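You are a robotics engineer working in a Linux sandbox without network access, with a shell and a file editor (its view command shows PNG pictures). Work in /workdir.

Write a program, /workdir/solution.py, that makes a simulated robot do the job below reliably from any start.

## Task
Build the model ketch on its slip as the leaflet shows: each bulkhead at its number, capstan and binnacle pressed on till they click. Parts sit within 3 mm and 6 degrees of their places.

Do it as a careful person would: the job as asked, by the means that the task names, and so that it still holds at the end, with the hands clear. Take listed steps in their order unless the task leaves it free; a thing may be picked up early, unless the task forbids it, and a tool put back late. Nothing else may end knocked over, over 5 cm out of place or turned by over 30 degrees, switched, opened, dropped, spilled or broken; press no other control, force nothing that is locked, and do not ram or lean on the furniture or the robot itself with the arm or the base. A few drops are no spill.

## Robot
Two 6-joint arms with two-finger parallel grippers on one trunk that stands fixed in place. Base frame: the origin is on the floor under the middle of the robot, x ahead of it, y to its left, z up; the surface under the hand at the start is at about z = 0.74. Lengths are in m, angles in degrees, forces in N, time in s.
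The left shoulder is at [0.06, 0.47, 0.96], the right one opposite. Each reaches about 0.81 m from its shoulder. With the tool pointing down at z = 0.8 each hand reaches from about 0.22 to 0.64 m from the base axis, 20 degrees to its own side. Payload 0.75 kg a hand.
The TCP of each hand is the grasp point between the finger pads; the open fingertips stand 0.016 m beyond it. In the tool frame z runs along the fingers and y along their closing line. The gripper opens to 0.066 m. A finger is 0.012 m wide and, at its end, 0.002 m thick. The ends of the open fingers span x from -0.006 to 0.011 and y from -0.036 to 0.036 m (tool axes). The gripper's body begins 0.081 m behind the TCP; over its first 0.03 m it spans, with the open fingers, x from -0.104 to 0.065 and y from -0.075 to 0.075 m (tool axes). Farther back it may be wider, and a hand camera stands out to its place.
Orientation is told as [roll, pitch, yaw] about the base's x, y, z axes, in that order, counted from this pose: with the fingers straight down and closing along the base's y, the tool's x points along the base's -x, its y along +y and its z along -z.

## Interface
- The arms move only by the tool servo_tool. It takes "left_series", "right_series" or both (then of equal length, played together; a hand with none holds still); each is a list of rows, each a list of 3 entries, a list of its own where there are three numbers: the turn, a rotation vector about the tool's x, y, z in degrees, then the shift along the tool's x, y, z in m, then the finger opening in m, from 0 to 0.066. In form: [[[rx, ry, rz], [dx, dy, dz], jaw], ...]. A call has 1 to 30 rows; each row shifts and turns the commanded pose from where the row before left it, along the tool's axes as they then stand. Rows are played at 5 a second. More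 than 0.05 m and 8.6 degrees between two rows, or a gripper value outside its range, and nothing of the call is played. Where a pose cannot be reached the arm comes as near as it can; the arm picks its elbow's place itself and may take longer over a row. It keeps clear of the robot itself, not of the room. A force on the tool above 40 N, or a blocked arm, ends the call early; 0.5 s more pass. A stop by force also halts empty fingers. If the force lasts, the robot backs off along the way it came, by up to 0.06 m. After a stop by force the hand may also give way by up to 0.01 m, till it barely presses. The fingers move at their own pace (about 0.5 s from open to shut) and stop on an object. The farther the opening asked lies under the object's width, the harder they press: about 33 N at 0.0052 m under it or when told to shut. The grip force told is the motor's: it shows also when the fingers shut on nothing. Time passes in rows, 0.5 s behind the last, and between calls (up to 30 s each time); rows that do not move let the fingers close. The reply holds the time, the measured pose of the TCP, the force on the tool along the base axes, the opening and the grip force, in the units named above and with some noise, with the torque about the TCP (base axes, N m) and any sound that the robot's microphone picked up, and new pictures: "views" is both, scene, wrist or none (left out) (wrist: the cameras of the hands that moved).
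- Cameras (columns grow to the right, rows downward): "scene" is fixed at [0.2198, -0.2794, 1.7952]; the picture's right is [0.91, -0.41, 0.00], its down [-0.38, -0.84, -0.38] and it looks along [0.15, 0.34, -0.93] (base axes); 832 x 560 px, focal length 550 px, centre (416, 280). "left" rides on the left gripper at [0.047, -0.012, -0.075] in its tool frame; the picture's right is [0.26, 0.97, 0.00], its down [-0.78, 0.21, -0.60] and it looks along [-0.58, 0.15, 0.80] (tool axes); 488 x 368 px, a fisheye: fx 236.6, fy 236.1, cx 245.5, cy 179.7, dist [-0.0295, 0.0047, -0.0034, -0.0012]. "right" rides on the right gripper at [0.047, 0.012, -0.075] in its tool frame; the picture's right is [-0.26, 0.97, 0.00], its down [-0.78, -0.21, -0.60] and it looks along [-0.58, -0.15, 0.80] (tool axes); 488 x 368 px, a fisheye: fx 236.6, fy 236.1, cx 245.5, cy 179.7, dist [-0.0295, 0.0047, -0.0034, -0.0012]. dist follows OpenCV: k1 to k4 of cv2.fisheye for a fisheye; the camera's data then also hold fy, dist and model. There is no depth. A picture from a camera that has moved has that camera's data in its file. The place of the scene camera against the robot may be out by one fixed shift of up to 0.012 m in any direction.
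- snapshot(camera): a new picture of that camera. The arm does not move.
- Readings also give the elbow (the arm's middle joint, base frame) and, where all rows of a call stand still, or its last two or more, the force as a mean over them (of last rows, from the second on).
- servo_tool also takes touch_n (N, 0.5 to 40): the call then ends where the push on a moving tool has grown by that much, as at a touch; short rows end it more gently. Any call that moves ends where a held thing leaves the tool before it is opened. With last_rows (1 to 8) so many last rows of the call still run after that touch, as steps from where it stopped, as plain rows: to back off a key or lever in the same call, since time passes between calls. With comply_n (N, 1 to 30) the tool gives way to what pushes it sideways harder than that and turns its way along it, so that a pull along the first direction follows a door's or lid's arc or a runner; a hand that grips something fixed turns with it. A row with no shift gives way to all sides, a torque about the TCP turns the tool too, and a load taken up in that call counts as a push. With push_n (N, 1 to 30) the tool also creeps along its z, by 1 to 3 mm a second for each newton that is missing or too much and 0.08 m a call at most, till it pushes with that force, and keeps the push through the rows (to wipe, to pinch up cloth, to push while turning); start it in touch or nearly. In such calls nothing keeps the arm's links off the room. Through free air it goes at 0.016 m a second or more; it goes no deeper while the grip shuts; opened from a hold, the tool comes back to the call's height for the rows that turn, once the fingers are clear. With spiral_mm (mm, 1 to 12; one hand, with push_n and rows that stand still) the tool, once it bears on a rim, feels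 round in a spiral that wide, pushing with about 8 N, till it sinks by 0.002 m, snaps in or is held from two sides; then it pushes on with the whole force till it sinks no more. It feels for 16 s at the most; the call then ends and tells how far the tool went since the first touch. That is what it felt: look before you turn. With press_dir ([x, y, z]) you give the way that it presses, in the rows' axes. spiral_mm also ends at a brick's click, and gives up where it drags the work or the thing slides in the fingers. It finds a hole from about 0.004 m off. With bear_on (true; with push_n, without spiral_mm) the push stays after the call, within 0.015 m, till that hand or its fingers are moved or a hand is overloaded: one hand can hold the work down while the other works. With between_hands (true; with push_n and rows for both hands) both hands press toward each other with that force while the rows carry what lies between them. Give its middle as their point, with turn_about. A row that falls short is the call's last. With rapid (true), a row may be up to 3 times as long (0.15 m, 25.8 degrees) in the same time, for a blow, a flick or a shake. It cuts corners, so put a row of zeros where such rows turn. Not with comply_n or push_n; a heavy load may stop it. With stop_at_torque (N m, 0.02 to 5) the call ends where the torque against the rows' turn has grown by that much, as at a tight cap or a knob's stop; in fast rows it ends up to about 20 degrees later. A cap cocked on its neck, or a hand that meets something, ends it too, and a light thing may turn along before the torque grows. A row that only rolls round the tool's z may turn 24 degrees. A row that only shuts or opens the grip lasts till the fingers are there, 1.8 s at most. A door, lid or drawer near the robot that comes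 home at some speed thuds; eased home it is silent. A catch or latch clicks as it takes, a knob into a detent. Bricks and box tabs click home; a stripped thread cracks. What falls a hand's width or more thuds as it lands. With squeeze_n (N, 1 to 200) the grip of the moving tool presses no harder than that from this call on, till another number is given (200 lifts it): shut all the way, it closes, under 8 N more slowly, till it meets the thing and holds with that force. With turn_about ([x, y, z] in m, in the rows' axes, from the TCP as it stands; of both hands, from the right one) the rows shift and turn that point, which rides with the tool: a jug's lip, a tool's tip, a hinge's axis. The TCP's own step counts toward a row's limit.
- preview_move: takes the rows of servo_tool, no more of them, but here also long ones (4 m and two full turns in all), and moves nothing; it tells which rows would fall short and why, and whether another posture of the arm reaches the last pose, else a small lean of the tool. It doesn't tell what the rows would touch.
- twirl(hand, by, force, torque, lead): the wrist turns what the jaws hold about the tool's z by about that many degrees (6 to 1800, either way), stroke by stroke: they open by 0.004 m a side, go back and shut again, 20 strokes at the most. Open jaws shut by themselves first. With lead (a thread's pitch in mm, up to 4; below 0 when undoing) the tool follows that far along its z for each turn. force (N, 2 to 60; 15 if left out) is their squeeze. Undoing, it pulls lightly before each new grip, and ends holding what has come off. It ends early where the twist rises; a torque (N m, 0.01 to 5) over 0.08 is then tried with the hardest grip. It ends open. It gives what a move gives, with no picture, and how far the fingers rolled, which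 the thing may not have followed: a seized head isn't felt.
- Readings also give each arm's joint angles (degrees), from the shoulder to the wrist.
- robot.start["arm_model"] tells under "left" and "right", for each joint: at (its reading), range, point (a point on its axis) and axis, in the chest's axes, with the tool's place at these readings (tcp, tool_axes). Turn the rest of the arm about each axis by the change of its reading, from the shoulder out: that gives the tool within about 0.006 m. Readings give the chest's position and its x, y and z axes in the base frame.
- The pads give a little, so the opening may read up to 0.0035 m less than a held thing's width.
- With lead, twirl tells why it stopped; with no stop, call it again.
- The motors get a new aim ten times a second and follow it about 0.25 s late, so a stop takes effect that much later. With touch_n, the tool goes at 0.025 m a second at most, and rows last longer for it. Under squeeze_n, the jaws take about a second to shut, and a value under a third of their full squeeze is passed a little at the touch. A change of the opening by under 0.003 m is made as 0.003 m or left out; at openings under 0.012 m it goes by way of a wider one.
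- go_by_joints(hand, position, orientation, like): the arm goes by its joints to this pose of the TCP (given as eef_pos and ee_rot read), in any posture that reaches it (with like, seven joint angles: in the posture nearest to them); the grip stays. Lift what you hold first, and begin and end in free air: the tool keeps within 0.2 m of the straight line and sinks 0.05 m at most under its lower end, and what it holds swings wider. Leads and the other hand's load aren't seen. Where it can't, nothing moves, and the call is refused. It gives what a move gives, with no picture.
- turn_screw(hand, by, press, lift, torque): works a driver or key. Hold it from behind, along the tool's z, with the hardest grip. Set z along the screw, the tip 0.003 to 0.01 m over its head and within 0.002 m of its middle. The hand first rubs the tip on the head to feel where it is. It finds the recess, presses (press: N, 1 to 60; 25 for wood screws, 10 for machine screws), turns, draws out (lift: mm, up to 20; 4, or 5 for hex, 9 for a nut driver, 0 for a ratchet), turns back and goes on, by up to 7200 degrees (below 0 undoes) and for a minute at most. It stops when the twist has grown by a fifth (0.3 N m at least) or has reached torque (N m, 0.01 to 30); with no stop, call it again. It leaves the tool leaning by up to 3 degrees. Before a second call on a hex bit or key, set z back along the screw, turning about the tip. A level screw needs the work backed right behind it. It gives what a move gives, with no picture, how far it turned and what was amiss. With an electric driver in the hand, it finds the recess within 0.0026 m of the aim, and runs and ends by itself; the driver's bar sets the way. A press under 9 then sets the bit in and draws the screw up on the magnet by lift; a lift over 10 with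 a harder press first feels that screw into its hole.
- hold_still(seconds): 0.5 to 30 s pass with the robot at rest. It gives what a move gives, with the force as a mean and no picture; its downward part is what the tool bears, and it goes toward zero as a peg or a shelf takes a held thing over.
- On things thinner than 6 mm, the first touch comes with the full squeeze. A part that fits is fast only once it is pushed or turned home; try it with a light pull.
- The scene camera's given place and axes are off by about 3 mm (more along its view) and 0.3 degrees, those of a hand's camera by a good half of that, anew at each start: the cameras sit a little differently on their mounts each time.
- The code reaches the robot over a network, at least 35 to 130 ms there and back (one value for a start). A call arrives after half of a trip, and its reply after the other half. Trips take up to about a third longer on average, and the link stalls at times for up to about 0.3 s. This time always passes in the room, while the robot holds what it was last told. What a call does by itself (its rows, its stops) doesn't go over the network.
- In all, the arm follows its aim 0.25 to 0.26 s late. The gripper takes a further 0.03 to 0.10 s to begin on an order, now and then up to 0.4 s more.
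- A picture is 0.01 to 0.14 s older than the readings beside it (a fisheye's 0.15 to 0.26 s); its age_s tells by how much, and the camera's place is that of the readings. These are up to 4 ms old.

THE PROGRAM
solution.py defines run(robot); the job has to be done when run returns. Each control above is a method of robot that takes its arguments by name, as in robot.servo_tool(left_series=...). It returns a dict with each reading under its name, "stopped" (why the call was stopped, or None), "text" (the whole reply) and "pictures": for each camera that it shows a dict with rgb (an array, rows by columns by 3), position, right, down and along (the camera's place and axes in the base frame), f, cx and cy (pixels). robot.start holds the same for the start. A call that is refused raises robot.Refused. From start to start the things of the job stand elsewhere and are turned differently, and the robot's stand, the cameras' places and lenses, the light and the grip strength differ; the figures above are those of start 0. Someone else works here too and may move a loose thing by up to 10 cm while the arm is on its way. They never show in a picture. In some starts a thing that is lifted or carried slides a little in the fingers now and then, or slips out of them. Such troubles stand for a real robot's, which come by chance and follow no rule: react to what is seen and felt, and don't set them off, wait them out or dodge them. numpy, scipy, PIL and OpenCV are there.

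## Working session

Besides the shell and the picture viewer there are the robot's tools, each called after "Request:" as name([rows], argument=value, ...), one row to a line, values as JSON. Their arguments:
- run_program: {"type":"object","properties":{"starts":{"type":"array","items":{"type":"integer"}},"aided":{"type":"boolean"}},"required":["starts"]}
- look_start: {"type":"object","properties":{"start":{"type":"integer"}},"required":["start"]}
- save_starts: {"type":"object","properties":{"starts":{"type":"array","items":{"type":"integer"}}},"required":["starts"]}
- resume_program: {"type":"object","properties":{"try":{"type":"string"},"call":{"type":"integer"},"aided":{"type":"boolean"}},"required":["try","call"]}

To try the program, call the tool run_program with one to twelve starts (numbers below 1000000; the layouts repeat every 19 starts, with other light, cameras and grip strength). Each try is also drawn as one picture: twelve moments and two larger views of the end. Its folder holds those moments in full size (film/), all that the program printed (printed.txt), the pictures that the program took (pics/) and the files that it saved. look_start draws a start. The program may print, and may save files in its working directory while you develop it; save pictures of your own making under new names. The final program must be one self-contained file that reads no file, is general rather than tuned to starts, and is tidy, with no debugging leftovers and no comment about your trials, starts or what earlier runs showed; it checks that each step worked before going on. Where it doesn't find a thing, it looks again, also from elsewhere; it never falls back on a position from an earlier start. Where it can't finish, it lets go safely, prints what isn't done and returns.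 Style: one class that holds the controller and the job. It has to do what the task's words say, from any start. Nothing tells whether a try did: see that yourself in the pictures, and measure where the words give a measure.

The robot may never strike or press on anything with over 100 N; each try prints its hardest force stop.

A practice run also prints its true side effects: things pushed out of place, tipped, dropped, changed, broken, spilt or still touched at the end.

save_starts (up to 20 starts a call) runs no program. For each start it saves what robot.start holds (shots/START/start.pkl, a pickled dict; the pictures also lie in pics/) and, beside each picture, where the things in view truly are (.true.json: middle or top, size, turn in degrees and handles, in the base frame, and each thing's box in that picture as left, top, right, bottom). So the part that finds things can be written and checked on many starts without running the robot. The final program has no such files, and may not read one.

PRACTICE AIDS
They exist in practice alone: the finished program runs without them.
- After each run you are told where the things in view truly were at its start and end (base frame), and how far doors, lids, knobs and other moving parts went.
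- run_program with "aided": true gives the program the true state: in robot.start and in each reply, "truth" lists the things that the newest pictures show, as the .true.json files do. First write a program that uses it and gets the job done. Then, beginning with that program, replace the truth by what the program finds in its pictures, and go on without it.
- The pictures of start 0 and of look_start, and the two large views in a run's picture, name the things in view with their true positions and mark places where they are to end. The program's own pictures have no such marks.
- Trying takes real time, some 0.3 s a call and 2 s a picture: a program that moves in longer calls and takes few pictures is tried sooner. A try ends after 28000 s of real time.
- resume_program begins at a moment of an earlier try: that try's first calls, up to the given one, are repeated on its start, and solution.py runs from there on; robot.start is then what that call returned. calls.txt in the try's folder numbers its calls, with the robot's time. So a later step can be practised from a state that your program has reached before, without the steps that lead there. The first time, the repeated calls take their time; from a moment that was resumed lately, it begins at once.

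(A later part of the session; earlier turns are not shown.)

```bash
cd /workdir && cat src/plan.py
```

```text
    # ------------------------------------------------------------ choosing grasps

    @staticmethod
    def reach_costs(arm, tools, lift, fine=False):
        """How awkward poses of the tool are for the arm, there and lifted; fine work wants a well bent elbow."""
        lifted = tools.copy()
        lifted[..., 2, 3] += lift
        q = solve_joints(arm.shoulder, np.array([tools, lifted])) - arm.errors.sum(0)
        room = joint_room(q).min(0)
        costs = 2.5 * np.exp(-np.abs(room) / (10 * DEG)) + fine * np.exp(3.5 - q[0, ..., 2] / (15 * DEG))
        return np.where((room > 0) & (tools[..., 2, 2] < 1.1 - fine), costs, np.inf)

    @staticmethod
    def opening(tool, width, obstacles):
        """How far to open the fingers for coming down to a pose, and the gap that this leaves."""
        ways = []
        for opening in min(width + 0.014, WIDEST), width + 0.008:
            gap = 7 * MM
            for height in (0, 0.015, 0.032, 0.05):
                gap = clearance(hand_bodies(shifted(tool, Z * height), opening), obstacles, gap, MM) if gap > MM else 0
            ways.append((gap, opening))
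            if gap > 2.5 * MM:
                break
        gap, opening = max(ways)
        return opening, gap

    def gap_cost(self, arm, tool, width, obstacles):
        """How tight it is for the open hand to come down to a pose."""
        opening, gap = self.opening(tool, width, obstacles)
        if gap <= MM or clearance([(HAND[3], arm_frames(arm.shoulder, solve_joints(arm.shoulder, tool)).forearm)], obstacles, 0.01) < 0.01:
            return np.inf
        return 1.4 * np.exp((MM - gap) / (1.5 * MM)) + (opening < width + 0.01)

    def options(self, thing, at, lift, but=(), fine=False):
        """The grasps of a thing at a pose: how awkward they are (by arm, turn and grasp) and how tight."""
        arms, tools = list(self.arms.values()), at @ thing.grasps.poses
        obstacles = self.obstacles(thing, *but) + [(thing.solid, at)]

        @lru_cache(maxsize=None)
        def tightness(a, turned, k):
            return self.gap_cost(arms[a], tools[turned, k], thing.grasps.widths[k], obstacles)

        return Record(arms=arms, reach=np.array([self.reach_costs(arm, tools, lift, fine) for arm in arms]), tightness=tightness)

    def pick_options(self, part):
        return self.options(part, self.place(part), 0.07)

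    def seat_options(self, part):
        return self.options(part, self.seat(part), part.entry + 0.04, fine=True)

    @staticmethod
    def best_turns(options):
        """For each arm and grasp, the cost of its best turn."""
        count, _, grasps = options.reach.shape
        return np.array([[cheapest(options.reach[a, :, k], lambda turned: options.tightness(a, turned, k))[1]
                          for k in range(grasps)] for a in range(count)])

    def seat(self, part):
        """Where a part belongs."""
        host = self.things[part.host]
        return (self.place(host) if host.host is None or host.parent is self.slip else self.seat(host)) @ part.seat

    def plan_carry(self, part):
        """The arm, turn and grasp that bring a part from where it is to its seat, and what that costs."""
        here, there = self.pick_options(part), self.seat_options(part)
        index, cost = cheapest(here.reach[:, :, None] + there.reach[:, None] + part.grasps.costs,
                               lambda a, t1, t2, k: here.tightness(a, t1, k) + there.tightness(a, t2, k))
        return index and (here.arms[index[0]], index[1], index[3]), cost

    def plan_pick(self, part):
        """The arm, turn and grasp that get hold of a part, if need be askew by a pose of the tool; and what that costs."""
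        arms, at = list(self.arms.values()), self.place(part)
        tools, obstacles = at @ part.grasps.poses, self.obstacles(part) + [(part.solid, at)]
        turned, k = np.nonzero((tools[..., 2, 2] < -0.3) & (np.abs(tools[..., 2, 1]) < 0.6))
        tools, widths = tools[turned, k], part.grasps.widths[k]
        shares = np.random.default_rng(part.picks).uniform(-1, 1, (80, 5)) * np.linspace(0, 1, 80)[:, None] ** 0.3
        skews = np.reshape([skew_of(tool, width, share) for tool, width in zip(tools, widths) for share in shares], (-1, 80, 4, 4))
        tools = tools[:, None] @ skews
        costs = 0.3 * part.grasps.costs[k][:, None] + 1.5 * shares.any(1) + np.linalg.norm(shares * (0.9, 0.9, 3.7, 0.6, 3.4), axis=1)
        index, cost = cheapest(np.array([self.reach_costs(arm, tools, 0.07) for arm in arms]) + costs,
                               lambda a, g, s: self.gap_cost(arms[a], tools[g, s], widths[g], obstacles))
        return index and (arms[index[0]], turned[index[1]], k[index[1]], skews[index[1:]]), cost

    def plan_clearing(self, part):
        """A loose part that keeps the hands from a part, with the arm, turn and grasp that let it be laid aside; or None."""
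        for other in self.parts:
            if other is part or other.lost or self.root(other) is self.slip or np.linalg.norm(self.middle(other) - self.middle(part)) > 0.2:
                continue
            freed, here = self.options(part, self.place(part), 0.07, [other]), self.pick_options(other)
            tips = other.stances[:, None] @ other.grasps.poses[0] @ pose(Z * FINGERTIP)
            downward = (-tips[..., 2, 2] * (tips[..., 2, 3] > 4 * MM)).max(0)
            index, _ = cheapest(here.reach + np.where(downward > 0.6, other.grasps.costs - 3 * downward, np.inf), here.tightness)
            if index and cheapest(freed.reach + 0.3 * part.grasps.costs, freed.tightness)[1] < 4:
                return other, (here.arms[index[0]], *index[1:])
        return None

    def plan_fit(self, arm, part):
        """The turn in which a held part is best fitted, or None."""
        tools, obstacles = self.seat(part) @ part.turns @ inverse(part.local), self.obstacles()
        index, _ = cheapest(self.reach_costs(arm, tools, part.entry + 0.04, True),
                            lambda turned: self.gap_cost(arm, tools[turned], arm.width, obstacles))
        return index and part.turns[index]

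    def plan_press(self, part):
        """The arm, and the pose of its tool in a part's frame, with which the shut fingers' tips bear on the part's top."""
        arms, obstacles, tilts = list(self.arms.values()), self.obstacles(part), np.arange(-60, 61, 15) * DEG
        tips = np.array([[pose(part.top, turn(Z * yaw) @ FINGERS_DOWN @ turn(Y * tilt))
                          @ pose(-Z * FINGERTIP - X * (1.5 - 3.5 * np.sign(tilt)) * MM) for tilt in tilts]
                         for yaw in np.arange(0, 360, 20) * DEG])
        tools = self.place(part) @ tips
        index, _ = cheapest(np.array([self.reach_costs(arm, tools, 0.05, True) for arm in arms]) + 2 * np.abs(tilts),
                            lambda a, *k: self.gap_cost(arms[a], tools[k], 0, obstacles))
        if index is None:
            raise LookupError(f'no way to press the {part.name}')
        return arms[index[0]], tips[index[1:]]

    def on_bench(self, points, margin):
        """Which points lie so far inside the bench's edges."""
        return (np.abs(apply(inverse(self.place(self.bench)), points)[..., :2]) < np.subtract((0.396, 0.596), margin)).all(-1)

    def fit_costs(self, part):
        """For each arm and grasp, how awkward it is to fit a part that is held so."""
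        return self.best_turns(self.seat_options(part)) + part.grasps.costs

    def plan_detour(self, arm, part, grip, width):
        """How to go on with a part that cannot be fitted as it is held at grip: a method with its arguments, or None."""
        usable = self.fit_costs(part)
        goal, cost = self.plan_relay(arm, part, grip, width, usable)
        meeting, other_cost = self.plan_handover(arm, part, grip, width, usable[int(arm.name == 'left')])
        if other_cost < cost:
            return self.hand_over, arm, part, *meeting
        return (self.put_down, arm, part, goal) if cost < 20 else None

    def plan_handover(self, giver, part, grip, width, usable):
        """Where to hold out a part, and the turn and grasp with which the other hand takes it; and what that costs."""
        taker, holding = self.other(giver), hand_bodies(grip, min(width + 0.014, WIDEST))
        fingers, costs = part.grasps.poses, np.tile(usable, (len(part.turns), 1))
        for turned, k in zip(*np.nonzero(np.isfinite(costs))):
            way = [hand_bodies(fingers[turned, k] @ pose(-Z * back), min(part.grasps.widths[k] + 0.014, WIDEST)) for back in (0, 0.02, 0.04)]
            gap = clearance(sum(way, []), holding, 0.012, 3 * MM)
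            free = gap > 3 * MM and clearance(sum(way, []), [(part.solid, np.eye(4))], MM, MM) >= MM
            costs[turned, k] += np.exp((5 * MM - gap) / (2 * MM)) if free else np.inf
        turned, k = np.unravel_index(np.argsort(costs, axis=None)[:30], costs.shape)
        random = np.random.default_rng(0)
        holds = np.tile(np.eye(4), (12000, 1, 1))
        holds[:, :3, :3] = Rotation.random(len(holds), random).as_matrix()
        holds[:, :3, 3] = random.uniform((0.26, -0.15, 0.92), (0.46, 0.15, 1.08), (len(holds), 3))
        giving = self.reach_costs(giver, holds @ grip, 0)
        holds, giving = holds[giving < 1.5], giving[giving < 1.5]
        taking = [self.reach_costs(taker, holds[:, None] @ fingers[turned, k] @ pose(-Z * back), 0) for back in (0, 0.09)]
        obstacles = self.obstacles(part)

        def crowding(h, g):
            tools = holds[h] @ grip, holds[h] @ fingers[turned[g], k[g]] @ pose(-Z * 0.09)
            first, second = [self.bodies(arm, solve_joints(arm.shoulder, tool), WIDEST) for arm, tool in zip((giver, taker), tools)]
            return 0 if min(clearance(first + second, obstacles, 0.05), clearance(first, second, 0.05) + 0.01) >= 0.045 else np.inf

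        total = giving[:, None] + np.maximum(*taking) + costs[turned, k]
        index, cost = cheapest(np.where(total < total.min(initial=20) + 1.5, total, np.inf), crowding)
        return index and (holds[index[0]], turned[index[1]], k[index[1]]), cost

    def plan_relay(self, arm, part, grip, width, usable):
        """Where to put down a part that is held at grip, if possible so that it can be taken again in a way that fits;
        and what that costs, which is 20 or more where it cannot."""
        obstacles, table = self.obstacles(part), [(self.bench.solid, self.place(self.bench))]
        spots = [p for x in np.arange(0.22, 0.56, 0.03) for y in np.arange(-0.56, 0.57, 0.04) for p in [np.array([x, y, TABLE])]]
        spots += [apply(self.place(self.board), (x, y, MAT * MM)) for x in (-0.1, -0.05, 0, 0.05) for y in (0, 0.03, 0.06)]
        room = min(part.solid.radius, 0.035) + 0.02
        ball = solid(lathe([(room / MM, 2), (room / MM, 40)], count=8).blocks, 0.01)
        spots = [p for p in spots if self.on_bench(p, room) and clearance([(ball, pose(p))], obstacles, MM, MM) >= MM]
        spots = np.array([flat_pose(*p, yaw) for p in spots[::len(spots) // 40 + 1] for yaw in np.arange(0, 360, 30) * DEG])
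        lying = [stance for stance in part.stances if apply(stance, part.solid.centre)[2] < 0.02]
        places, costs = [], []
        for stance in (lying + list(stances(part.shape, [-self.place(part)[2, :3]]))) * bool(len(spots)):
            tools = spots[0] @ stance @ part.grasps.poses
            turned, k = np.nonzero((tools[..., 2, 2] < -0.5) & (np.abs(tools[..., 2, 1]) < 0.2) & np.isfinite(usable).any(0))
            gaps = np.array([self.gap_cost(arm, tools[i, j], part.grasps.widths[j], table) for i, j in zip(turned, k)])
            again = spots[:, None] @ stance @ part.grasps.poses[turned, k]
            onward = [self.reach_costs(a, again, 0.07) + gaps + cost[k] for a, cost in zip(self.arms.values(), usable)]
            onward = np.min(onward, axis=(0, 2), initial=20) if len(places) < len(lying) else 25
            places.append(spots @ stance)
            costs.append(self.reach_costs(arm, places[-1] @ grip, 0.07) + onward)

        def tightness(s, k):
            core = apply(places[s][k], (part.solid.points + part.solid.centre) / 2)
            borne, inland = (self.on_bench(core, margin).all() for margin in (0.01, 0.08))
            clear = borne and clearance([(part.solid, shifted(places[s][k], Z * 0.015))], obstacles, 0.012) >= 0.012
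            return self.gap_cost(arm, places[s][k] @ grip, width, obstacles) + (not inland) if clear else np.inf

        index, cost = cheapest(np.array(costs), tightness)
        return index and places[index[0]][index[1]], cost

    # ------------------------------------------------------------ choosing where a base should stand

    def plan_drag(self, base, goal):
        """The arm and grasp that drag a base to the goal, or None. The base may follow only half of the hand's turn."""
        start, riders = self.place(base), self.riders(base)
        step = difference(goal, start)
        path = np.array([nudged(start, step * share) for share in np.linspace(0, 1, 5)])
        others = self.obstacles(base, self.bench, *riders)
        lagging = [nudged(start, step * (1, 1, 1, 1, 1, 0.5) * share) for share in (0.5, 1)]
        if not keeps_clear(base.solid, path, others, 0.01) or not keeps_clear(base.solid, [start] + lagging, others, 0):
            return None
        here = self.options(base, start, 0.05)
        there = self.options(base, goal, 0.05, riders)
        along = np.array([self.reach_costs(arm, path[:, None, None] @ base.grasps.poses, 0.05).max(0) for arm in here.arms])
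        index, _ = cheapest(along + base.grasps.costs, lambda *index: here.tightness(*index) + there.tightness(*index))
        return index and (here.arms[index[0]], *index[1:])

    def plan_tow(self, goal):
        """The arm and the grasp at an end of the slip that bring it nearest to the goal, and its poses on the way; or None.
        The slip turns as friction makes it. The stern goes first, for the hand needs more room there."""
        arms, grips, start = list(self.arms.values()), slip_ends(), self.place(self.slip)
        load = [self.slip] + self.riders(self.slip)
        others, things, obstacles = self.obstacles(*load), self.obstacles(self.bench, *load), self.obstacles()
        paths = np.array([[[start @ np.linalg.matrix_power(flat_pose(x, y, 0, grip[0, 3] * y / 0.16 ** 2), k) for k in range(12)]
                           for x, y in circle(0, 0, 0.015, 12)] for grip in grips])
        tools, misses = paths @ grips[:, None, None], np.reshape([astray(T, goal) for T in paths.reshape(-1, 4, 4)], paths.shape[:3])
        costs = np.maximum.accumulate([self.reach_costs(arm, tools, 0.04) for arm in arms], -1)
        costs += 100 * misses + 15 * grips[:, 0, 3, None, None]

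        @lru_cache(maxsize=None)
        def free(g, way, k):
            if k == 0:
                return clearance([body for back in (0, 0.02, 0.04, 0.06) for body in hand_bodies(tools[g, 0, 0] @ pose(-Z * back), 0.022)],
                                 obstacles, 3 * MM) >= 3 * MM
            return (free(g, way * (k > 1), k - 1) and keeps_clear(self.slip.solid, [start, paths[g, way, k]], things, 0.011)
                    and clearance(hand_bodies(tools[g, way, k], 0.022), others, 8 * MM) >= 8 * MM)

        index, _ = cheapest(np.where(misses < astray(start, goal) - 5 * MM, costs, np.inf), lambda _, *way: 0 if free(*way) else np.inf)
        return index and (arms[index[0]], grips[index[1]], paths[index[1:3]][1:index[3] + 1])

    def riders(self, base):
        """The things that stand on a base."""
        return [thing for thing in self.known() if thing.parent is base or getattr(thing.parent, 'parent', None) is base]

    def plan_stand(self, base, needs):
        """A better place for a base, or None. Each need is a list of ways to meet it: an arm, poses of the tool in the
        base's frame, their costs and how far they lift. The first need counts the most."""
        start = self.place(base)
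        steps = np.array([(x, y, yaw) for x in np.arange(-0.27, 0.1, 0.03) for y in np.arange(-0.16, 0.17, 0.04)
                          for yaw in np.arange(-60, 61, 15) * DEG]).round(6)
        stands = np.array([nudged(start, np.r_[x, y, 0, 0, 0, yaw]) for x, y, yaw in steps])
        moved = np.linalg.norm(steps * (5, 5, 1), axis=1)
        borne = self.on_bench(stands[:, None, :3, 3] + stands[:, None, :3, 0] * [[-0.12], [0.12]], 0.03).all(1)
        stands, moved = stands[borne | (moved == 0)], moved[borne | (moved == 0)]
        costs = moved + 2.0 * (moved > 0)
        for k, ways in enumerate(needs):
            ways = [np.concatenate([(self.reach_costs(arm, some[:, None] @ tools, lift, base is self.slip) + cost).min(1)
                                    for some in np.array_split(stands, len(stands) // 60 + 1)]) for arm, tools, cost, lift in ways]
            costs += np.min(ways + [np.full(len(stands), 14.0 if k else 100.0)], axis=0)
        index, _ = cheapest(costs, lambda k: np.inf if moved[k] and not self.plan_drag(base, stands[k])
                            else 8 * (base is self.slip and not self.towable(stands[k])))
        return stands[index] if moved[index] else None

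    def towable(self, stand):
        """Whether the slip could be towed home from a stand."""
        others = self.obstacles(self.slip, *self.parts)
        return astray(stand, self.slip.home) < 0.03 or any(
            np.isfinite([self.reach_costs(arm, tool, 0.04) for arm in self.arms.values()]).any()
            and clearance(hand_bodies(tool, WIDEST) + hand_bodies(tool @ pose(-Z * 0.06), WIDEST), others, 0.02) >= 0.02
            for tool in (stand @ grip for grip in slip_ends() if grip[0, 3] < 0))

    def seat_needs(self, part):
        """The ways to reach a part's seat, for plan_stand()."""
        picks = np.minimum(self.best_turns(self.pick_options(part)), 6.0) + part.grasps.costs
        seat, ways = inverse(self.place(self.slip)) @ self.seat(part), []
        slant = part.grasps.poses[0, :, 2, 2]
        for arm, costs in zip(self.arms.values(), picks):
            order = np.array([k for k in np.argsort(costs) if slant[k] < -0.3])
            order = order[np.unique(part.grasps.poses[0, order, :3, :3].round(2), axis=0, return_index=True)[1]]
            ways.append((arm, (seat @ part.grasps.poses[:, order]).reshape(-1, 4, 4), np.tile(costs[order], len(part.turns)),
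                         part.entry + 0.04))
        return ways

    def pick_needs(self, part):
        """The ways to reach a part in the rack, for plan_stand()."""
        downward = part.grasps.poses[0, :, 2, 2] < -0.5
        tools = (part.local @ part.grasps.poses[:, downward]).reshape(-1, 4, 4)
        return [(arm, tools, np.tile(part.grasps.costs[downward], len(part.turns)), 0.07) for arm in self.arms.values()]
```

```bash
cd /workdir && cat src/find.py src/arm.py
```

```text
    # ------------------------------------------------------------ finding things

    def overview(self, choice=0):
        """A picture of the scene camera with the arms swung out of its way; a later choice swings them elsewhere."""
        points = grid_points(np.arange(0.22, 0.65, 0.03), np.arange(-0.55, 0.6, 0.03), [TABLE])
        postures = [REST] + [UPRIGHT + np.r_[waist, 0, 0, 0, 0, 0] * DEG for waist in (-30, -60, -90)]
        eye = Record(pose=self.place(self.scene), screens=[])
        for arm in self.arms.values():
            free = [in_sight(eye, points, self.screens(arm, q)).mean() + 0.04 * q[0] for q in postures]
            q = postures[np.argsort(free)[-1 - choice]]
            if not arm.held and np.abs(self.joints(arm) - q).max() > 8 * DEG:
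                self.travel(arm, q)
        view = self.snap(self.scene)
        self.set_screens(view)
        return view

    def look(self, point, things=(), sights=(), ranges=(0.15, 0.2), arms=None):
        """A picture of a place from the nearest free hand that can take one."""
        arms = arms or sorted(self.arms.values(), key=lambda arm: np.linalg.norm(arm.shoulder - point))
        for ranges, arm in product((ranges, (0.24, 0.29, 0.35, 0.42)), arms):
            q = None if arm.held else self.viewpoint(arm, point, things, sights, ranges)
            if q is not None:
                self.travel(arm, q, WIDEST)
                view = self.snap(arm.camera)
                view.sight = self.sight(arm.camera, point)
                self.set_screens(view)
                self.observe(view, *self.landmarks(point)[:None if arm.calibrated else 1])
                return view
        raise RuntimeError('no camera has a place to look from')

    def landmarks(self, point):
        """The bases near a point, the nearest first."""
        bases = [(np.linalg.norm(self.middle(base) - point), base) for base in (self.slip, self.rack, self.board) if not base.lost]
        return [base for distance, base in sorted(bases, key=lambda pair: pair[0]) if distance < 0.33]

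    def find(self, thing, views=()):
        """Search for a thing until it is measured again: in the pictures at hand, then in new ones from more and more places."""
        locate = self.locate_bench if thing is self.bench else self.locate_part if thing.host else self.locate_base
        places = [self.middle(thing)[:2]] * thing.known + [(0.4, y) for y in (-0.4, -0.15, 0.15, 0.4)]
        looks = [partial(self.look, np.r_[place, TABLE + 0.03], ranges=(0.26, 0.32)) for place in places if self.arms['left'].calibrated]
        thing.refuted = []
        for look in [None] * bool(views) + [self.overview, *looks, partial(self.overview, 1)]:
            try:
                if locate(thing, *([look()] if look else views)):
                    return
            except RuntimeError as trouble:
                print(f'looking for the {thing.name}: {trouble}')
                thing.lost = True
        raise LookupError(f'the {thing.name} is nowhere to be seen')

    def locate_bench(self, bench, view):
        """The bench stands square in front of the robot."""
        spread = play_of((0.025, 0.07, 0), Z * 0.5 * DEG)
        fits = [seek_shape(view, bench.shape, flat_pose(x, 0.05, TABLE, 0), spread) for x in np.arange(0.55, 0.81, 0.05)]
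        scores = coat_scores([view], bench.coats, np.array([fit.pose for fit in fits]))
        fit = fits[np.argmax(scores + [fit.merit for fit in fits])]
        if fit.share > 0.3:
            self.put(bench, None, fit.pose, (0.015, 0.015, 0.3 * MM), (0.05 * DEG, 0.05 * DEG, DEG))
            self.measure(view, bench, 0.3)
        return not bench.lost

    def bench_points(self, view, height):
        """Points at a height over that part of the bench where the view can show loose things."""
        points = grid_points(np.arange(0.1, 0.85, 0.004), np.arange(-0.65, 0.7, 0.004), [TABLE + height])
        x, y, _ = apply(inverse(self.place(self.bench)), points).T
        near = np.linalg.norm(points - view.pose[:3, 3], axis=1) < (0.45 if view.fisheye else 2)
        return points[(-0.4 < x) & (x < np.where(np.abs(y) < 0.27, -0.05, 0.08)) & (np.abs(y) < 0.595) & near]

    def key_spots(self, views, thing, key, points, count):
        taken = [apply(self.place(other), c.corners) for other in self.known(thing, self.bench) if not other.lost
                 for c in other.coats if alike(c.colour, key.colour)]
        return spots(views, key, points, taken, count) if len(points) else []

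    def level_pose(self, view, thing, height):
        """Where one picture shows a big thing that stands level at a height over the bench, or None."""
        seeds = [poses_at(point, key, [np.eye(3)], 36) for key in thing.keys
                 for point in self.key_spots([view], thing, key, self.bench_points(view, height + key.centre[2]),
                                             90 if key.size > 0.1 else 6)]
        if not seeds:
            return None
        poses = np.array([poses[coat_scores([view], thing.coats, poses).argmax()] for poses in seeds])
        poses, _ = climb([view], thing, poses, play_of((0.012, 0.012, 0), Z * 4 * DEG), len(poses))
        poses = poses[distinct(thing, poses, 0.02, 8 * DEG)[:6]]
        poses = poses if thing.twin is None else np.r_[poses, poses[:3] @ thing.twin]
        others = self.shapes(self.root(thing), *self.riders(self.root(thing)))
        fits = [seek_shape(view, thing.shape, T, play_of((0.012, 0.012, 2 * MM), Z * 2.5 * DEG), others, 2) for T in poses]
        scores = coat_scores([view], thing.coats, np.array([fit.pose for fit in fits]))
        best = np.argmax(scores + [fit.merit for fit in fits])
        return fits[best].pose if fits[best].share > 0.45 and scores[best] > 0.4 else None

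    def nearby_pose(self, view, base):
        """Where one picture shows the edges of a base, or of the deck on it, around where it was; or None."""
        guide = self.deck if self.deck.parent is base else base
        place, spread = self.place(guide), play_of((0.02, 0.02, 2 * MM), Z * 4 * DEG)
        fits = [seek_shape(view, guide.shape, nudged(place, np.r_[x, y, 0, 0, 0, 3 * yaw]), spread, tries=2)
                for x, y, yaw in product((0, -0.06, 0.06), repeat=3)]
        fit = max(fits, key=lambda fit: fit.merit)
        return fit.pose @ inverse(place) @ self.place(base) if fit.share > 0.4 else None

    def locate_base(self, base, view):
        """The slip's colours do not show under its deck. A rack keeps its way round."""
        T = None if self.deck.parent is base else self.level_pose(view, base, 0)
        if T is None and base.known:
            T = self.nearby_pose(view, base)
        if T is None:
            return False
        yaw = yaw_of(T) + np.pi * (base is self.rack and T[:3, 0] @ base.local[:3, 0] < 0)
        self.put(base, None, flat_pose(*T[:2, 3], TABLE, yaw), (0.015, 0.015, 0.3 * MM), (0.1 * DEG, 0.1 * DEG, 2 * DEG))
        self.shows(view, base)
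        return not self.arms['left'].calibrated or self.verify(base)

    def take_stock(self, view, base):
        """Tell which part stands in which place of a base, by the colours that this picture and the earlier ones show."""
        parts = [part for part in self.parts if part.store == base.name]
        if parts:
            base.stock += np.array([coat_scores([view], part.keys, self.place(base) @ base.places) for part in parts])
            for k, place in zip(*linear_sum_assignment(base.stock, maximize=True)):
                self.put(parts[k], base, base.places[place], (0.6 * MM, 1.5 * MM, 0.5 * MM), DEG)
                parts[k].lost = base.stock[k, place] < 0.2

    def guess_usual(self, view, part):
        """Suppose a part to be in its store, in its seat or lying level, if the picture suggests it."""
        base, host = self.things.get(part.store), self.things[part.host]
        others = [other.local[:3, 3] for other in self.known(part) if other.parent is base and not other.lost]
        places = [(base, place) for place in (base.places if base else ())
                  if not any(np.linalg.norm(place[:3, 3] - other) < 0.01 for other in others)]
        places += [(host, part.seat)] * (self.slip is self.root(host) and part.touched)
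        if places:
            scores = coat_scores([view], part.coats, np.array([self.place(parent) @ local for parent, local in places]))
            if scores.max() > 0.15:
                self.put(part, *places[scores.argmax()], (0.6 * MM, 1.5 * MM, 0.5 * MM + 4 * MM * part.touched), DEG)
                return True
        T = self.level_pose(view, part, MAT * MM) if part is self.deck else None
        if T is not None:
            self.put(part, None, T, (0.01, 0.01, 3 * MM), 1.5 * DEG)
            self.measure(view, part)
        return T is not None

    def verify(self, thing):
        """Measure a thing from two sides; it counts as lost unless it shows."""
        sights, seen = [], []
        for _ in range(2):
            view = self.look(self.middle(thing), [thing], sights)
            sights.append(view.sight)
            seen.append(self.shows(view, thing))
        thing.lost = seen.count(True) <= seen.count(False)
        return not thing.lost

    def shows(self, view, thing):
        """Whether a picture shows a thing's edges and colours where it is supposed to be (None: out of sight)."""
        if self.deck.parent is thing:
            seen = self.observe(view, self.deck)
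            return seen['slip'] or seen['deck']
        return self.observe(view, thing)[thing.name] and (thing.host is None or self.looks_like(view, thing))

    def looks_like(self, view, part):
        """Whether a picture shows a part's colours at its place, and not rather those of another part from its store."""
        place = self.place(part)[None]
        rivals = [coat_scores([view], other.keys, place)[0] for other in self.parts if other.store == part.store == 'rack']
        return bool(coat_scores([view], part.coats, place)[0] > 0.15
                    and coat_scores([view], part.keys, place)[0] + 0.25 > max(rivals, default=-1))

    def likely_places(self, view, part):
        """Where a picture suggests that a part lies, as (score, view, key, pose); parts are laid out on their board."""
        found, others = [], self.shapes(part)
        for key in part.keys:
            for point in self.key_spots([view], part, key, self.bench_points(view, 0.018), 10):
                poses = poses_at(point, key, part.stances[:, :3, :3], 16)
                poses, scores = climb([view], part, poses, play_of((3 * MM, 3 * MM, 0), Z * 10 * DEG), 4)
                around = project(view, point + grid_points(*[np.linspace(-1, 1, 12) * (key.size + 0.025)] * 2, [0]))
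                clutter = np.max([sample(colour_map(view, colour), around) for colour in (key.colour, 'yellow')], 0).mean()
                covered = not in_sight(view, np.array([[*point[:2], TABLE + 0.01]]), others)[0]
                off_board = (np.abs(apply(inverse(self.place(self.board)), point)[:2]) > (0.21, 0.2)).any()
                doubt = 1.5 * max(clutter - (key.size / (key.size + 0.025)) ** 2 / 4, 0) + 0.3 * covered
                if scores[0] - doubt > 0.2:
                    uppermost = max(part.keys, key=lambda key: key.area * np.maximum(key.normals @ poses[0, 2, :3], 0).mean())
                    found.append((scores[0] - doubt - 0.5 * (off_board and not part.touched), view, uppermost, poses[0]))
        return found

    def locate_part(self, part, *views):
        if self.guess_usual(views[0], part) and self.verify(part):
            return True
        places = [place for view in views for place in self.likely_places(view, part)]
        for _, view, key, T in sorted(places, key=lambda place: -place[0])[:2 + len(views)]:
            point = apply(T, key.centre)
            if sum(np.linalg.norm(point - other) < 0.02 for other in part.refuted) < 2:
                part.refuted.append(point)
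                if self.examine(view, part, key, T):
                    return True
        part.known = False
        return False

    def examine(self, first, part, key, T):
        """Look from two sides at what a first picture suggested, and fit the part there in any attitude."""
        point, views = apply(T, key.centre), []
        back = unit(first.pose[:3, 3] - point)
        around = grid_points(*[np.arange(-0.018, 0.019, 0.003)] * 2, [0])
        for heights in (np.arange(-0.018, 0.13 if part.touched else 0.03, 0.003), np.arange(-0.018, 0.019, 0.003)):
            self.put(part, None, shifted(T, point - apply(T, key.centre)), 0.01, 10 * DEG)
            part.lost = True
            views.append(self.look(point, [part], [view.sight for view in views]))
            points = (point + around[:, None] + np.outer(heights, back / back[2])).reshape(-1, 3)
            found = self.key_spots([first, *views][-2:], part, key, points[points[:, 2] > TABLE], 1)
            if not found:
                return False
            point = found[0]
        fit = any_attitude(views, part, key, point, self.shapes(part))
        solids = [(base.solid, self.place(base)) for base in (self.slip, self.rack, self.board) if not base.lost]
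        sunk = max(TABLE - apply(fit.pose, part.solid.points)[:, 2].min(), -clearance([(part.solid, fit.pose)], solids, 0))
        if fit.share > 0.33 and fit.score > min(0.35, 0.6 - fit.share / 2) and sunk < 6 * MM:
            self.put(part, None, fit.pose, 2 * MM, 4 * DEG)
            seen = self.measure(views[1], part, max(0.4, 1 - 1.2 * fit.share)).good
            part.lost = not (seen and any(self.looks_like(view, part) for view in views))
        return not part.lost

    def survey(self):
        """Find everything, and calibrate each arm by looking at the two bases nearest to it."""
        bases, views = [self.slip, self.board, self.rack], [self.overview()]
        for base in [self.bench] + bases:
            self.find(base, views)
            self.take_stock(views[0], base)
        self.guess_usual(views[0], self.deck)
        for arm in self.arms.values():
            for base in sorted(bases, key=lambda base: np.linalg.norm(self.middle(base) - arm.shoulder))[1::-1]:
                sights = []
                for _ in range(2):
                    view = self.look(self.middle(base), [base], sights, (0.2, 0.26), [arm])
                    self.take_stock(view, base)
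                    sights.append(view.sight)
                    views += [view] * (base is self.board)
            arm.calibrated = True
        for base in bases:
            base.home = self.place(base)
        for part in self.parts:
            if part.lost:
                with suppress(LookupError):
                    self.find(part, views)

    @staticmethod
    def root(thing):
        """What a thing stands on in the end, short of the bench."""
        while thing.parent is not None and not hasattr(thing.parent, 'shoulder'):
            thing = thing.parent
        return thing


# ---------------------------------------------------------------- arms
# Six joints, counted as on the right arm. Lengths of the hand's parts are in mm, h running back from the TCP.

JOINT_AXES = (Z, Y, Y, Z, Y, Z)
LINKS = np.array([(0, 0, 0), (0.05955, 0, 0.3), (0, 0, 0.3), (0, 0, 0), (0, 0, 0), (0, 0, 0.1997)])
JOINT_LOW, JOINT_HIGH = np.array([(-120, -50, 27, -150, 14, -168), (120, 68, 150, 150, 120, 168)]) * DEG
STIFFNESS = np.array([43, 265, 227, 10.4, 37, 10.4])
REST = np.array([0, -32, 120, 0, 85, 0]) * DEG
UPRIGHT = np.array([0, -14, 105, 0, 85, 0]) * DEG
WIDEST = 0.066
FINGERTIP = 17 * MM
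PADS = pose(Z * 0.01)
IN_HAND = (1.3 * MM, 0.8 * MM, 1.3 * MM), (DEG, 2 * DEG, 1.5 * DEG), PADS[:3, 3]
FINGERS_DOWN = np.diag([-1.0, 1.0, -1.0])


def arm_frames(shoulder, q):
    """A point on each joint's axis, the axes, and the poses of the upper arm, the forearm and the tool."""
    place, axes, links = shoulder, np.eye(3), []
    for angle, axis, link in zip(q, JOINT_AXES, LINKS):
        axes = axes @ turn(axis * angle)
        links.append(pose(place, axes))
        place = place + axes @ link
    return Record(points=np.array([T[:3, 3] for T in links]), upper=links[1], forearm=links[3], tool=pose(place, axes),
                  axes=np.array([T[:3, :3] @ axis for T, axis in zip(links, JOINT_AXES)]))


def solve_joints(shoulder, tools):
    """The joint angles for poses of the tool, elbow up; the arm is stretched toward a pose that is too far."""
    x, y, z = np.moveaxis(tools[..., :3, 3] - tools[..., :3, :3] @ LINKS[5] - shoulder, -1, 0)
    upper, fore, crook = np.linalg.norm(LINKS[1]), LINKS[2, 2], np.arctan2(LINKS[1, 0], LINKS[1, 2])
    span = np.clip(np.sqrt(x * x + y * y + z * z), 0.05, upper + fore - 1e-6)
    waist = np.arctan2(y, x)
    lean = np.arctan2(np.hypot(x, y), z) - crook - np.arccos((upper ** 2 + span ** 2 - fore ** 2) / (2 * upper * span))
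    elbow = crook + np.arccos((span ** 2 - upper ** 2 - fore ** 2) / (2 * upper * fore))
    a, b, c = np.moveaxis(tools[..., :3, :3], (-2, -1), (0, 1))
    a, b = np.cos(waist) * a + np.sin(waist) * b, np.cos(waist) * b - np.sin(waist) * a
    a, c = np.cos(lean + elbow) * a - np.sin(lean + elbow) * c, np.cos(lean + elbow) * c + np.sin(lean + elbow) * a
    return np.stack([waist, lean, elbow, np.arctan2(b[2], a[2]), np.arccos(np.clip(c[2], -1, 1)),
                     np.arctan2(c[1], -c[0])], -1)


def joint_room(q):
    """How far the joints are from the ends of their working range."""
    return np.minimum(q - JOINT_LOW, JOINT_HIGH - q).min(-1)


def sweep(shoulder, q0, q1):
    """Roughly how far the hand's parts travel between two postures."""
    step = np.abs(q1 - q0)
    tools = [arm_frames(shoulder, q).tool[:3, 3] for q in (q0, (q0 + q1) / 2, q1)]
    return np.linalg.norm(np.diff(tools, axis=0), axis=1).sum() + 0.15 * np.linalg.norm(step)


def joint_leads(q):
    """How far the motors' aim has to lie beyond the joints for them to move down and up their range."""
    heavy = np.sin(max(q[1], 0))
    return (np.array([-0.12, -1.7 - 1.7 * heavy, -0.7, -0.15, -0.15, -0.15]) * DEG,
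            np.array([0.15, -0.05 - 0.4 * heavy, -0.05, 0.15, 0.15, 0.15]) * DEG)


def read_pose(place, angles):
    return pose(place, Rotation.from_euler('xyz', angles, degrees=True).as_matrix() @ FINGERS_DOWN)


def hand_blocks(opening):
    """Convex blocks that cover the fingers and the gripper's body, in the tool's frame."""
    def hull(*sections):
        return np.array([(x, y, -h) for h, xs, ys in sections for x in xs for y in ys], float)

    finger = [hull((-17.5, (-4, 7), (0, 2.5)), (0, (-10, 10), (0, 9.5)), (30, (-24, 15), (3, 25)), (46, (-29, 17), (5, 30))),
              hull((31, (10, 17), (4, 30)), (39, (10, 27), (4, 30)), (50, (10, 27), (4, 30)), (57, (10, 22), (4, 30))),
              hull((46, (-29, 22), (5, 31)), (76, (-21, 21), (5, 31)))]
    fingers = [(points + Y * opening / 2 / MM) * (1, side, 1) for points in finger for side in (-1, 1)]
    body = [hull((near, xs, (-half, half)), (far, xs, (-half, half))) for near, far, xs, half in (
        (71, 100, (-37, 25), 75), (68, 100, (25, 66), 36), (100, 135, (-37, 25), 37), (83, 130, (-104, -35), 25),
        (135, 230, (-35, 35), 35))]
    return fingers + body


JOINT_OFFSETS = np.array([1.2, 1.0, 1.0, 3.0, 2.0, 3.0]) * DEG
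JOINT_WOBBLE = np.array([0.06, 0.08, 0.1, 0.2, 0.2, 0.2]) * DEG
HAND_CAMERA_ERROR = np.repeat([0.12 * MM, 0.08 * DEG], 3)
SCENE_CAMERA_ERROR = np.repeat([2.5 * MM, 0.4 * DEG], 3)


@lru_cache(maxsize=64)
def hand_screen(opening, own):
    """What a hand hides from its own camera, or from another."""
    blocks = hand_blocks(opening)[:7] if own else hand_blocks(opening)
    margin = 1.5 if own else 3.0
    corners = margin * np.array([(x, y, z) for x in (-1, 1) for y in (-1, 1) for z in (-1, 1)])
    return join(*[screen((points[:, None] + corners).reshape(-1, 3)) for points in blocks])


def hand_solids():
    blocks = [block(points) for points in hand_blocks(0)]
    return solid(blocks[0:6:2]), solid(blocks[1:6:2]), solid(blocks[6:], 8 * MM), solid(FOREARM.blocks, 12 * MM)


FOREARM = box(-36, 36, -36, 36, -330, 30)
HAND = hand_solids()
UPPER_ARM = solid(box(-22, 85, -50, 50, 170, 325).blocks, 20 * MM)
STAND = solid(join(box(-230, 185, -610, 610, 700, 850), *[box(-60, 165, y - 105, y + 105, 850, 890) for y in (-470, 470)]).blocks, 12 * MM)
UNSEEN = solid(join(box(150, 1000, -800, 800, 700, 950), box(-300, 1000, 635, 700, 700, 1500)).blocks, 0.05)


def hand_bodies(tool, opening):
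    """The fingers and the gripper's body as (solid, pose)."""
    side = tool[:3, 1] * opening / 2
    return [(HAND[0], shifted(tool, -side)), (HAND[1], shifted(tool, side)), (HAND[2], tool)]
```

```bash
cd /workdir && cat src/world.py src/main.py; cat dev/m5.py; cat dev/use.sh dev/final.sh
```

```text
SNAGS = 4


class KetchBuilder:
    """Builds the ketch: keeps an estimate of the arms, cameras and things, plans the moves and does the job."""

    def __init__(self, robot):
        self.robot = robot
        self.troubles = RuntimeError, LookupError, ValueError, robot.Refused
        self.cov = np.zeros((0, 0))
        self.nodes = []
        self.task = None
        self.arms = {name: self.add_arm(name) for name in ('left', 'right')}
        self.read(robot.start)
        self.scene = self.add_node(name='scene', arm=None, error=SCENE_CAMERA_ERROR)
        self.put(self.scene, None, make_view(robot.start['pictures']['scene']).told, 8 * MM, 0.3 * DEG)
        self.things = {name: self.add_node(name=name, known=False, lost=True, touched=False, clicked=False, pressed=0,
                                           sights=(), tries=0, picks=0, snags=0, stock=0, **kind)
                       for name, kind in make_kit().items()}
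        self.bench, self.slip, self.rack, self.board, *self.parts = self.things.values()
        self.deck = self.things['deck']

    # ------------------------------------------------------------ the estimate
    # Cameras and things hang on an arm, on one another or on the room. One Kalman filter holds the errors of them all
    # and of the arms' joint readings, so every picture of a known thing also calibrates the arm that took it.

    def add_node(self, size=6, **fields):
        slots = np.arange(size) + len(self.cov)
        self.cov = np.pad(self.cov, (0, size))
        self.nodes.append(Record(slots=slots, parent=None, local=np.eye(4), **fields))
        return self.nodes[-1]

    def add_arm(self, name):
        start = self.robot.start
        model, chest = start['arm_model'][name], np.array(start['chest position'])
        arm = self.add_node(12, name=name, shoulder=chest + model['point'][1], errors=np.zeros((2, 6)), q=None,
                            aim=None, synced=False, jaw=WIDEST, held=None, calibrated=False)
        self.cov[arm.slots, arm.slots] = np.r_[JOINT_OFFSETS, JOINT_WOBBLE] ** 2
        lens = make_view(start['pictures'][name])
        mount = inverse(read_pose(start[name + '_eef_pos'], start[name + '_ee_rot'])) @ lens.told
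        arm.camera = self.add_node(name=name, arm=arm, lens=lens, error=HAND_CAMERA_ERROR)
        self.put(arm.camera, arm, mount, 1.5 * MM, 0.2 * DEG)
        return arm

    def read(self, reply):
        """Take in the readings of a reply."""
        for name, arm in self.arms.items():
            self.set_joints(arm, read_pose(reply[name + '_eef_pos'], reply[name + '_ee_rot']))
            arm.width = reply[name + '_width']
        if self.task and any(sound in reply['text'] for sound in ('snap', 'click')):
            self.task.clicked = True
        self.reply = reply

    def set_joints(self, arm, tool):
        """The part of a joint's error that depends on the posture is forgotten as the arm moves."""
        q = solve_joints(arm.shoulder, tool)
        kept = 1.0 if arm.q is None else np.exp(-np.linalg.norm(q - arm.q) / (60 * DEG))
        slots = arm.slots[6:]
        self.cov[slots] *= kept
        self.cov[:, slots] *= kept
        self.cov[slots, slots] += (1 - kept ** 2) * JOINT_WOBBLE ** 2
        arm.errors[1] *= kept
        arm.q = q

    @staticmethod
    def joints(arm):
        """The true joint angles."""
        return arm.q + arm.errors.sum(0)

    def place(self, node):
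        if node is None:
            return np.eye(4)
        if hasattr(node, 'shoulder'):
            return arm_frames(node.shoulder, self.joints(node)).tool
        return self.place(node.parent) @ node.local

    def put(self, node, parent, local, shift, angle, pivot=None):
        """Start a node's estimate afresh; shift and angle are its standard deviations in the parent's axes."""
        node.parent, node.local, node.known, node.lost = parent, local, True, False
        self.cov[node.slots] = self.cov[:, node.slots] = 0
        self.loosen(node, shift, angle, pivot)

    def hang(self, node, parent, shift, angle):
        """Hang a node on another parent, where it is."""
        self.put(node, parent, inverse(self.place(parent)) @ self.place(node), shift, angle)

    def loosen(self, node, shift, angle, pivot=None):
        """Allow that the node has shifted, and turned about a point of its parent; a round thing's spin never shows."""
        spread = swing(node.local, node.local[:3, 3] if pivot is None else pivot, shift, angle)
        if len(getattr(node, 'turns', ())) > 2:
            spread[3:] -= np.outer(node.local[:3, 2], node.local[:3, 2] @ spread[3:])
        self.cov[np.ix_(node.slots, node.slots)] += spread @ spread.T

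    def motions(self, node, point):
        """How each of the filter's errors shifts and turns a point that rides on the node."""
        out = np.zeros((6, len(self.cov)))
        while node is not None:
            if hasattr(node, 'shoulder'):
                frames = arm_frames(node.shoulder, self.joints(node))
                out[:, node.slots] = np.tile(np.c_[np.cross(frames.axes, point - frames.points), frames.axes].T, 2)
            else:
                axes = self.place(node.parent)[:3, :3]
                out[:3, node.slots[:3]] = out[3:, node.slots[3:]] = axes
                out[:3, node.slots[3:]] = np.cross(axes.T, point - self.place(node)[:3, 3]).T
            node = node.parent
        return out

    def correct(self, errors):
        for node in self.nodes:
            if hasattr(node, 'shoulder'):
                node.errors += errors[node.slots].reshape(2, 6)
            else:
                node.local = nudged(node.local, errors[node.slots])

    # ------------------------------------------------------------ looking

    def known(self, *but):
        return [thing for thing in self.things.values() if thing.known and not any(thing is other for other in but)]

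    def shapes(self, *but):
        return [(thing.shape, self.place(thing)) for thing in self.known(self.bench, *but)]

    def set_screens(self, view):
        """Bring the view's pose up to date and note what the hands hide in it."""
        view.pose = self.place(view.camera)
        view.screens = [screen for arm in self.arms.values() for screen in self.screens(arm, own=arm is view.camera.arm)]

    def screens(self, arm, q=None, own=False):
        frames = arm_frames(arm.shoulder, self.joints(arm) if q is None else q)
        return [(hand_screen(round(arm.width, 3), own), frames.tool)] + [(FOREARM, frames.forearm)] * (not own)

    def measure(self, view, thing, least=None):
        """Fit a thing to a picture and, if it fits, let the filter learn from it."""
        for final in (False, True):
            self.set_screens(view)
            prior = self.place(thing)
            motions = self.motions(thing, prior[:3, 3]) - self.motions(view.camera, prior[:3, 3])
            cov = motions @ self.cov @ motions.T + np.diag(view.camera.error ** 2)
            fit = match_shape(view, thing.shape, prior, np.linalg.cholesky(cov), self.shapes(thing))
            fit.good = fit.count >= 15 and fit.share >= (least or thing.least)
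            if not fit.good:
                return fit
            gain, step = self.cov @ motions.T @ np.linalg.inv(cov), difference(fit.pose, prior)
            self.correct(gain @ step)
            if final or np.linalg.norm(step[3:]) < 1.5 * DEG:
                self.cov -= gain @ (cov - fit.cov) @ gain.T
                self.cov = (self.cov + self.cov.T) / 2
                self.set_screens(view)
                return fit

    def snap(self, camera):
        view = make_view(self.robot.snapshot(camera=camera.name)['pictures'][camera.name])
        view.camera = camera
        return view

    def observe(self, view, *things):
        """Measure things and what they stand on; tells for each whether it was seen (None: out of sight)."""
        links = []
        for thing in things:
            line = []
            while thing is not None and not hasattr(thing, 'shoulder'):
                line, thing = [thing] + line, thing.parent
            links += [link for link in line if not any(link is other for other in links)]
        fits = {thing.name: self.measure(view, thing) for thing in links}
        return {name: True if fit.good else False if fit.count >= 30 else None for name, fit in fits.items()}


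def run(robot):
    undone = KetchBuilder(robot).build()
    print('Not done: ' + '; '.join(undone) if undone else 'The ketch is built.')
def main(d):
    if RESUME: d.read(d.robot.start)
    d.note('UNDONE',d.build())
cd /workdir; sh dev/mk.sh; cat dev/lib.py dev/harness.py dev/$1.py > solution.py; python3 -m pyflakes solution.py 2>/dev/null | head; python3 -c "import ast;ast.parse(open('solution.py').read())"
cd /workdir; sh dev/mk.sh; cat dev/lib.py src/main.py > solution.py; python3 -c "import ast;ast.parse(open('solution.py').read())"
```

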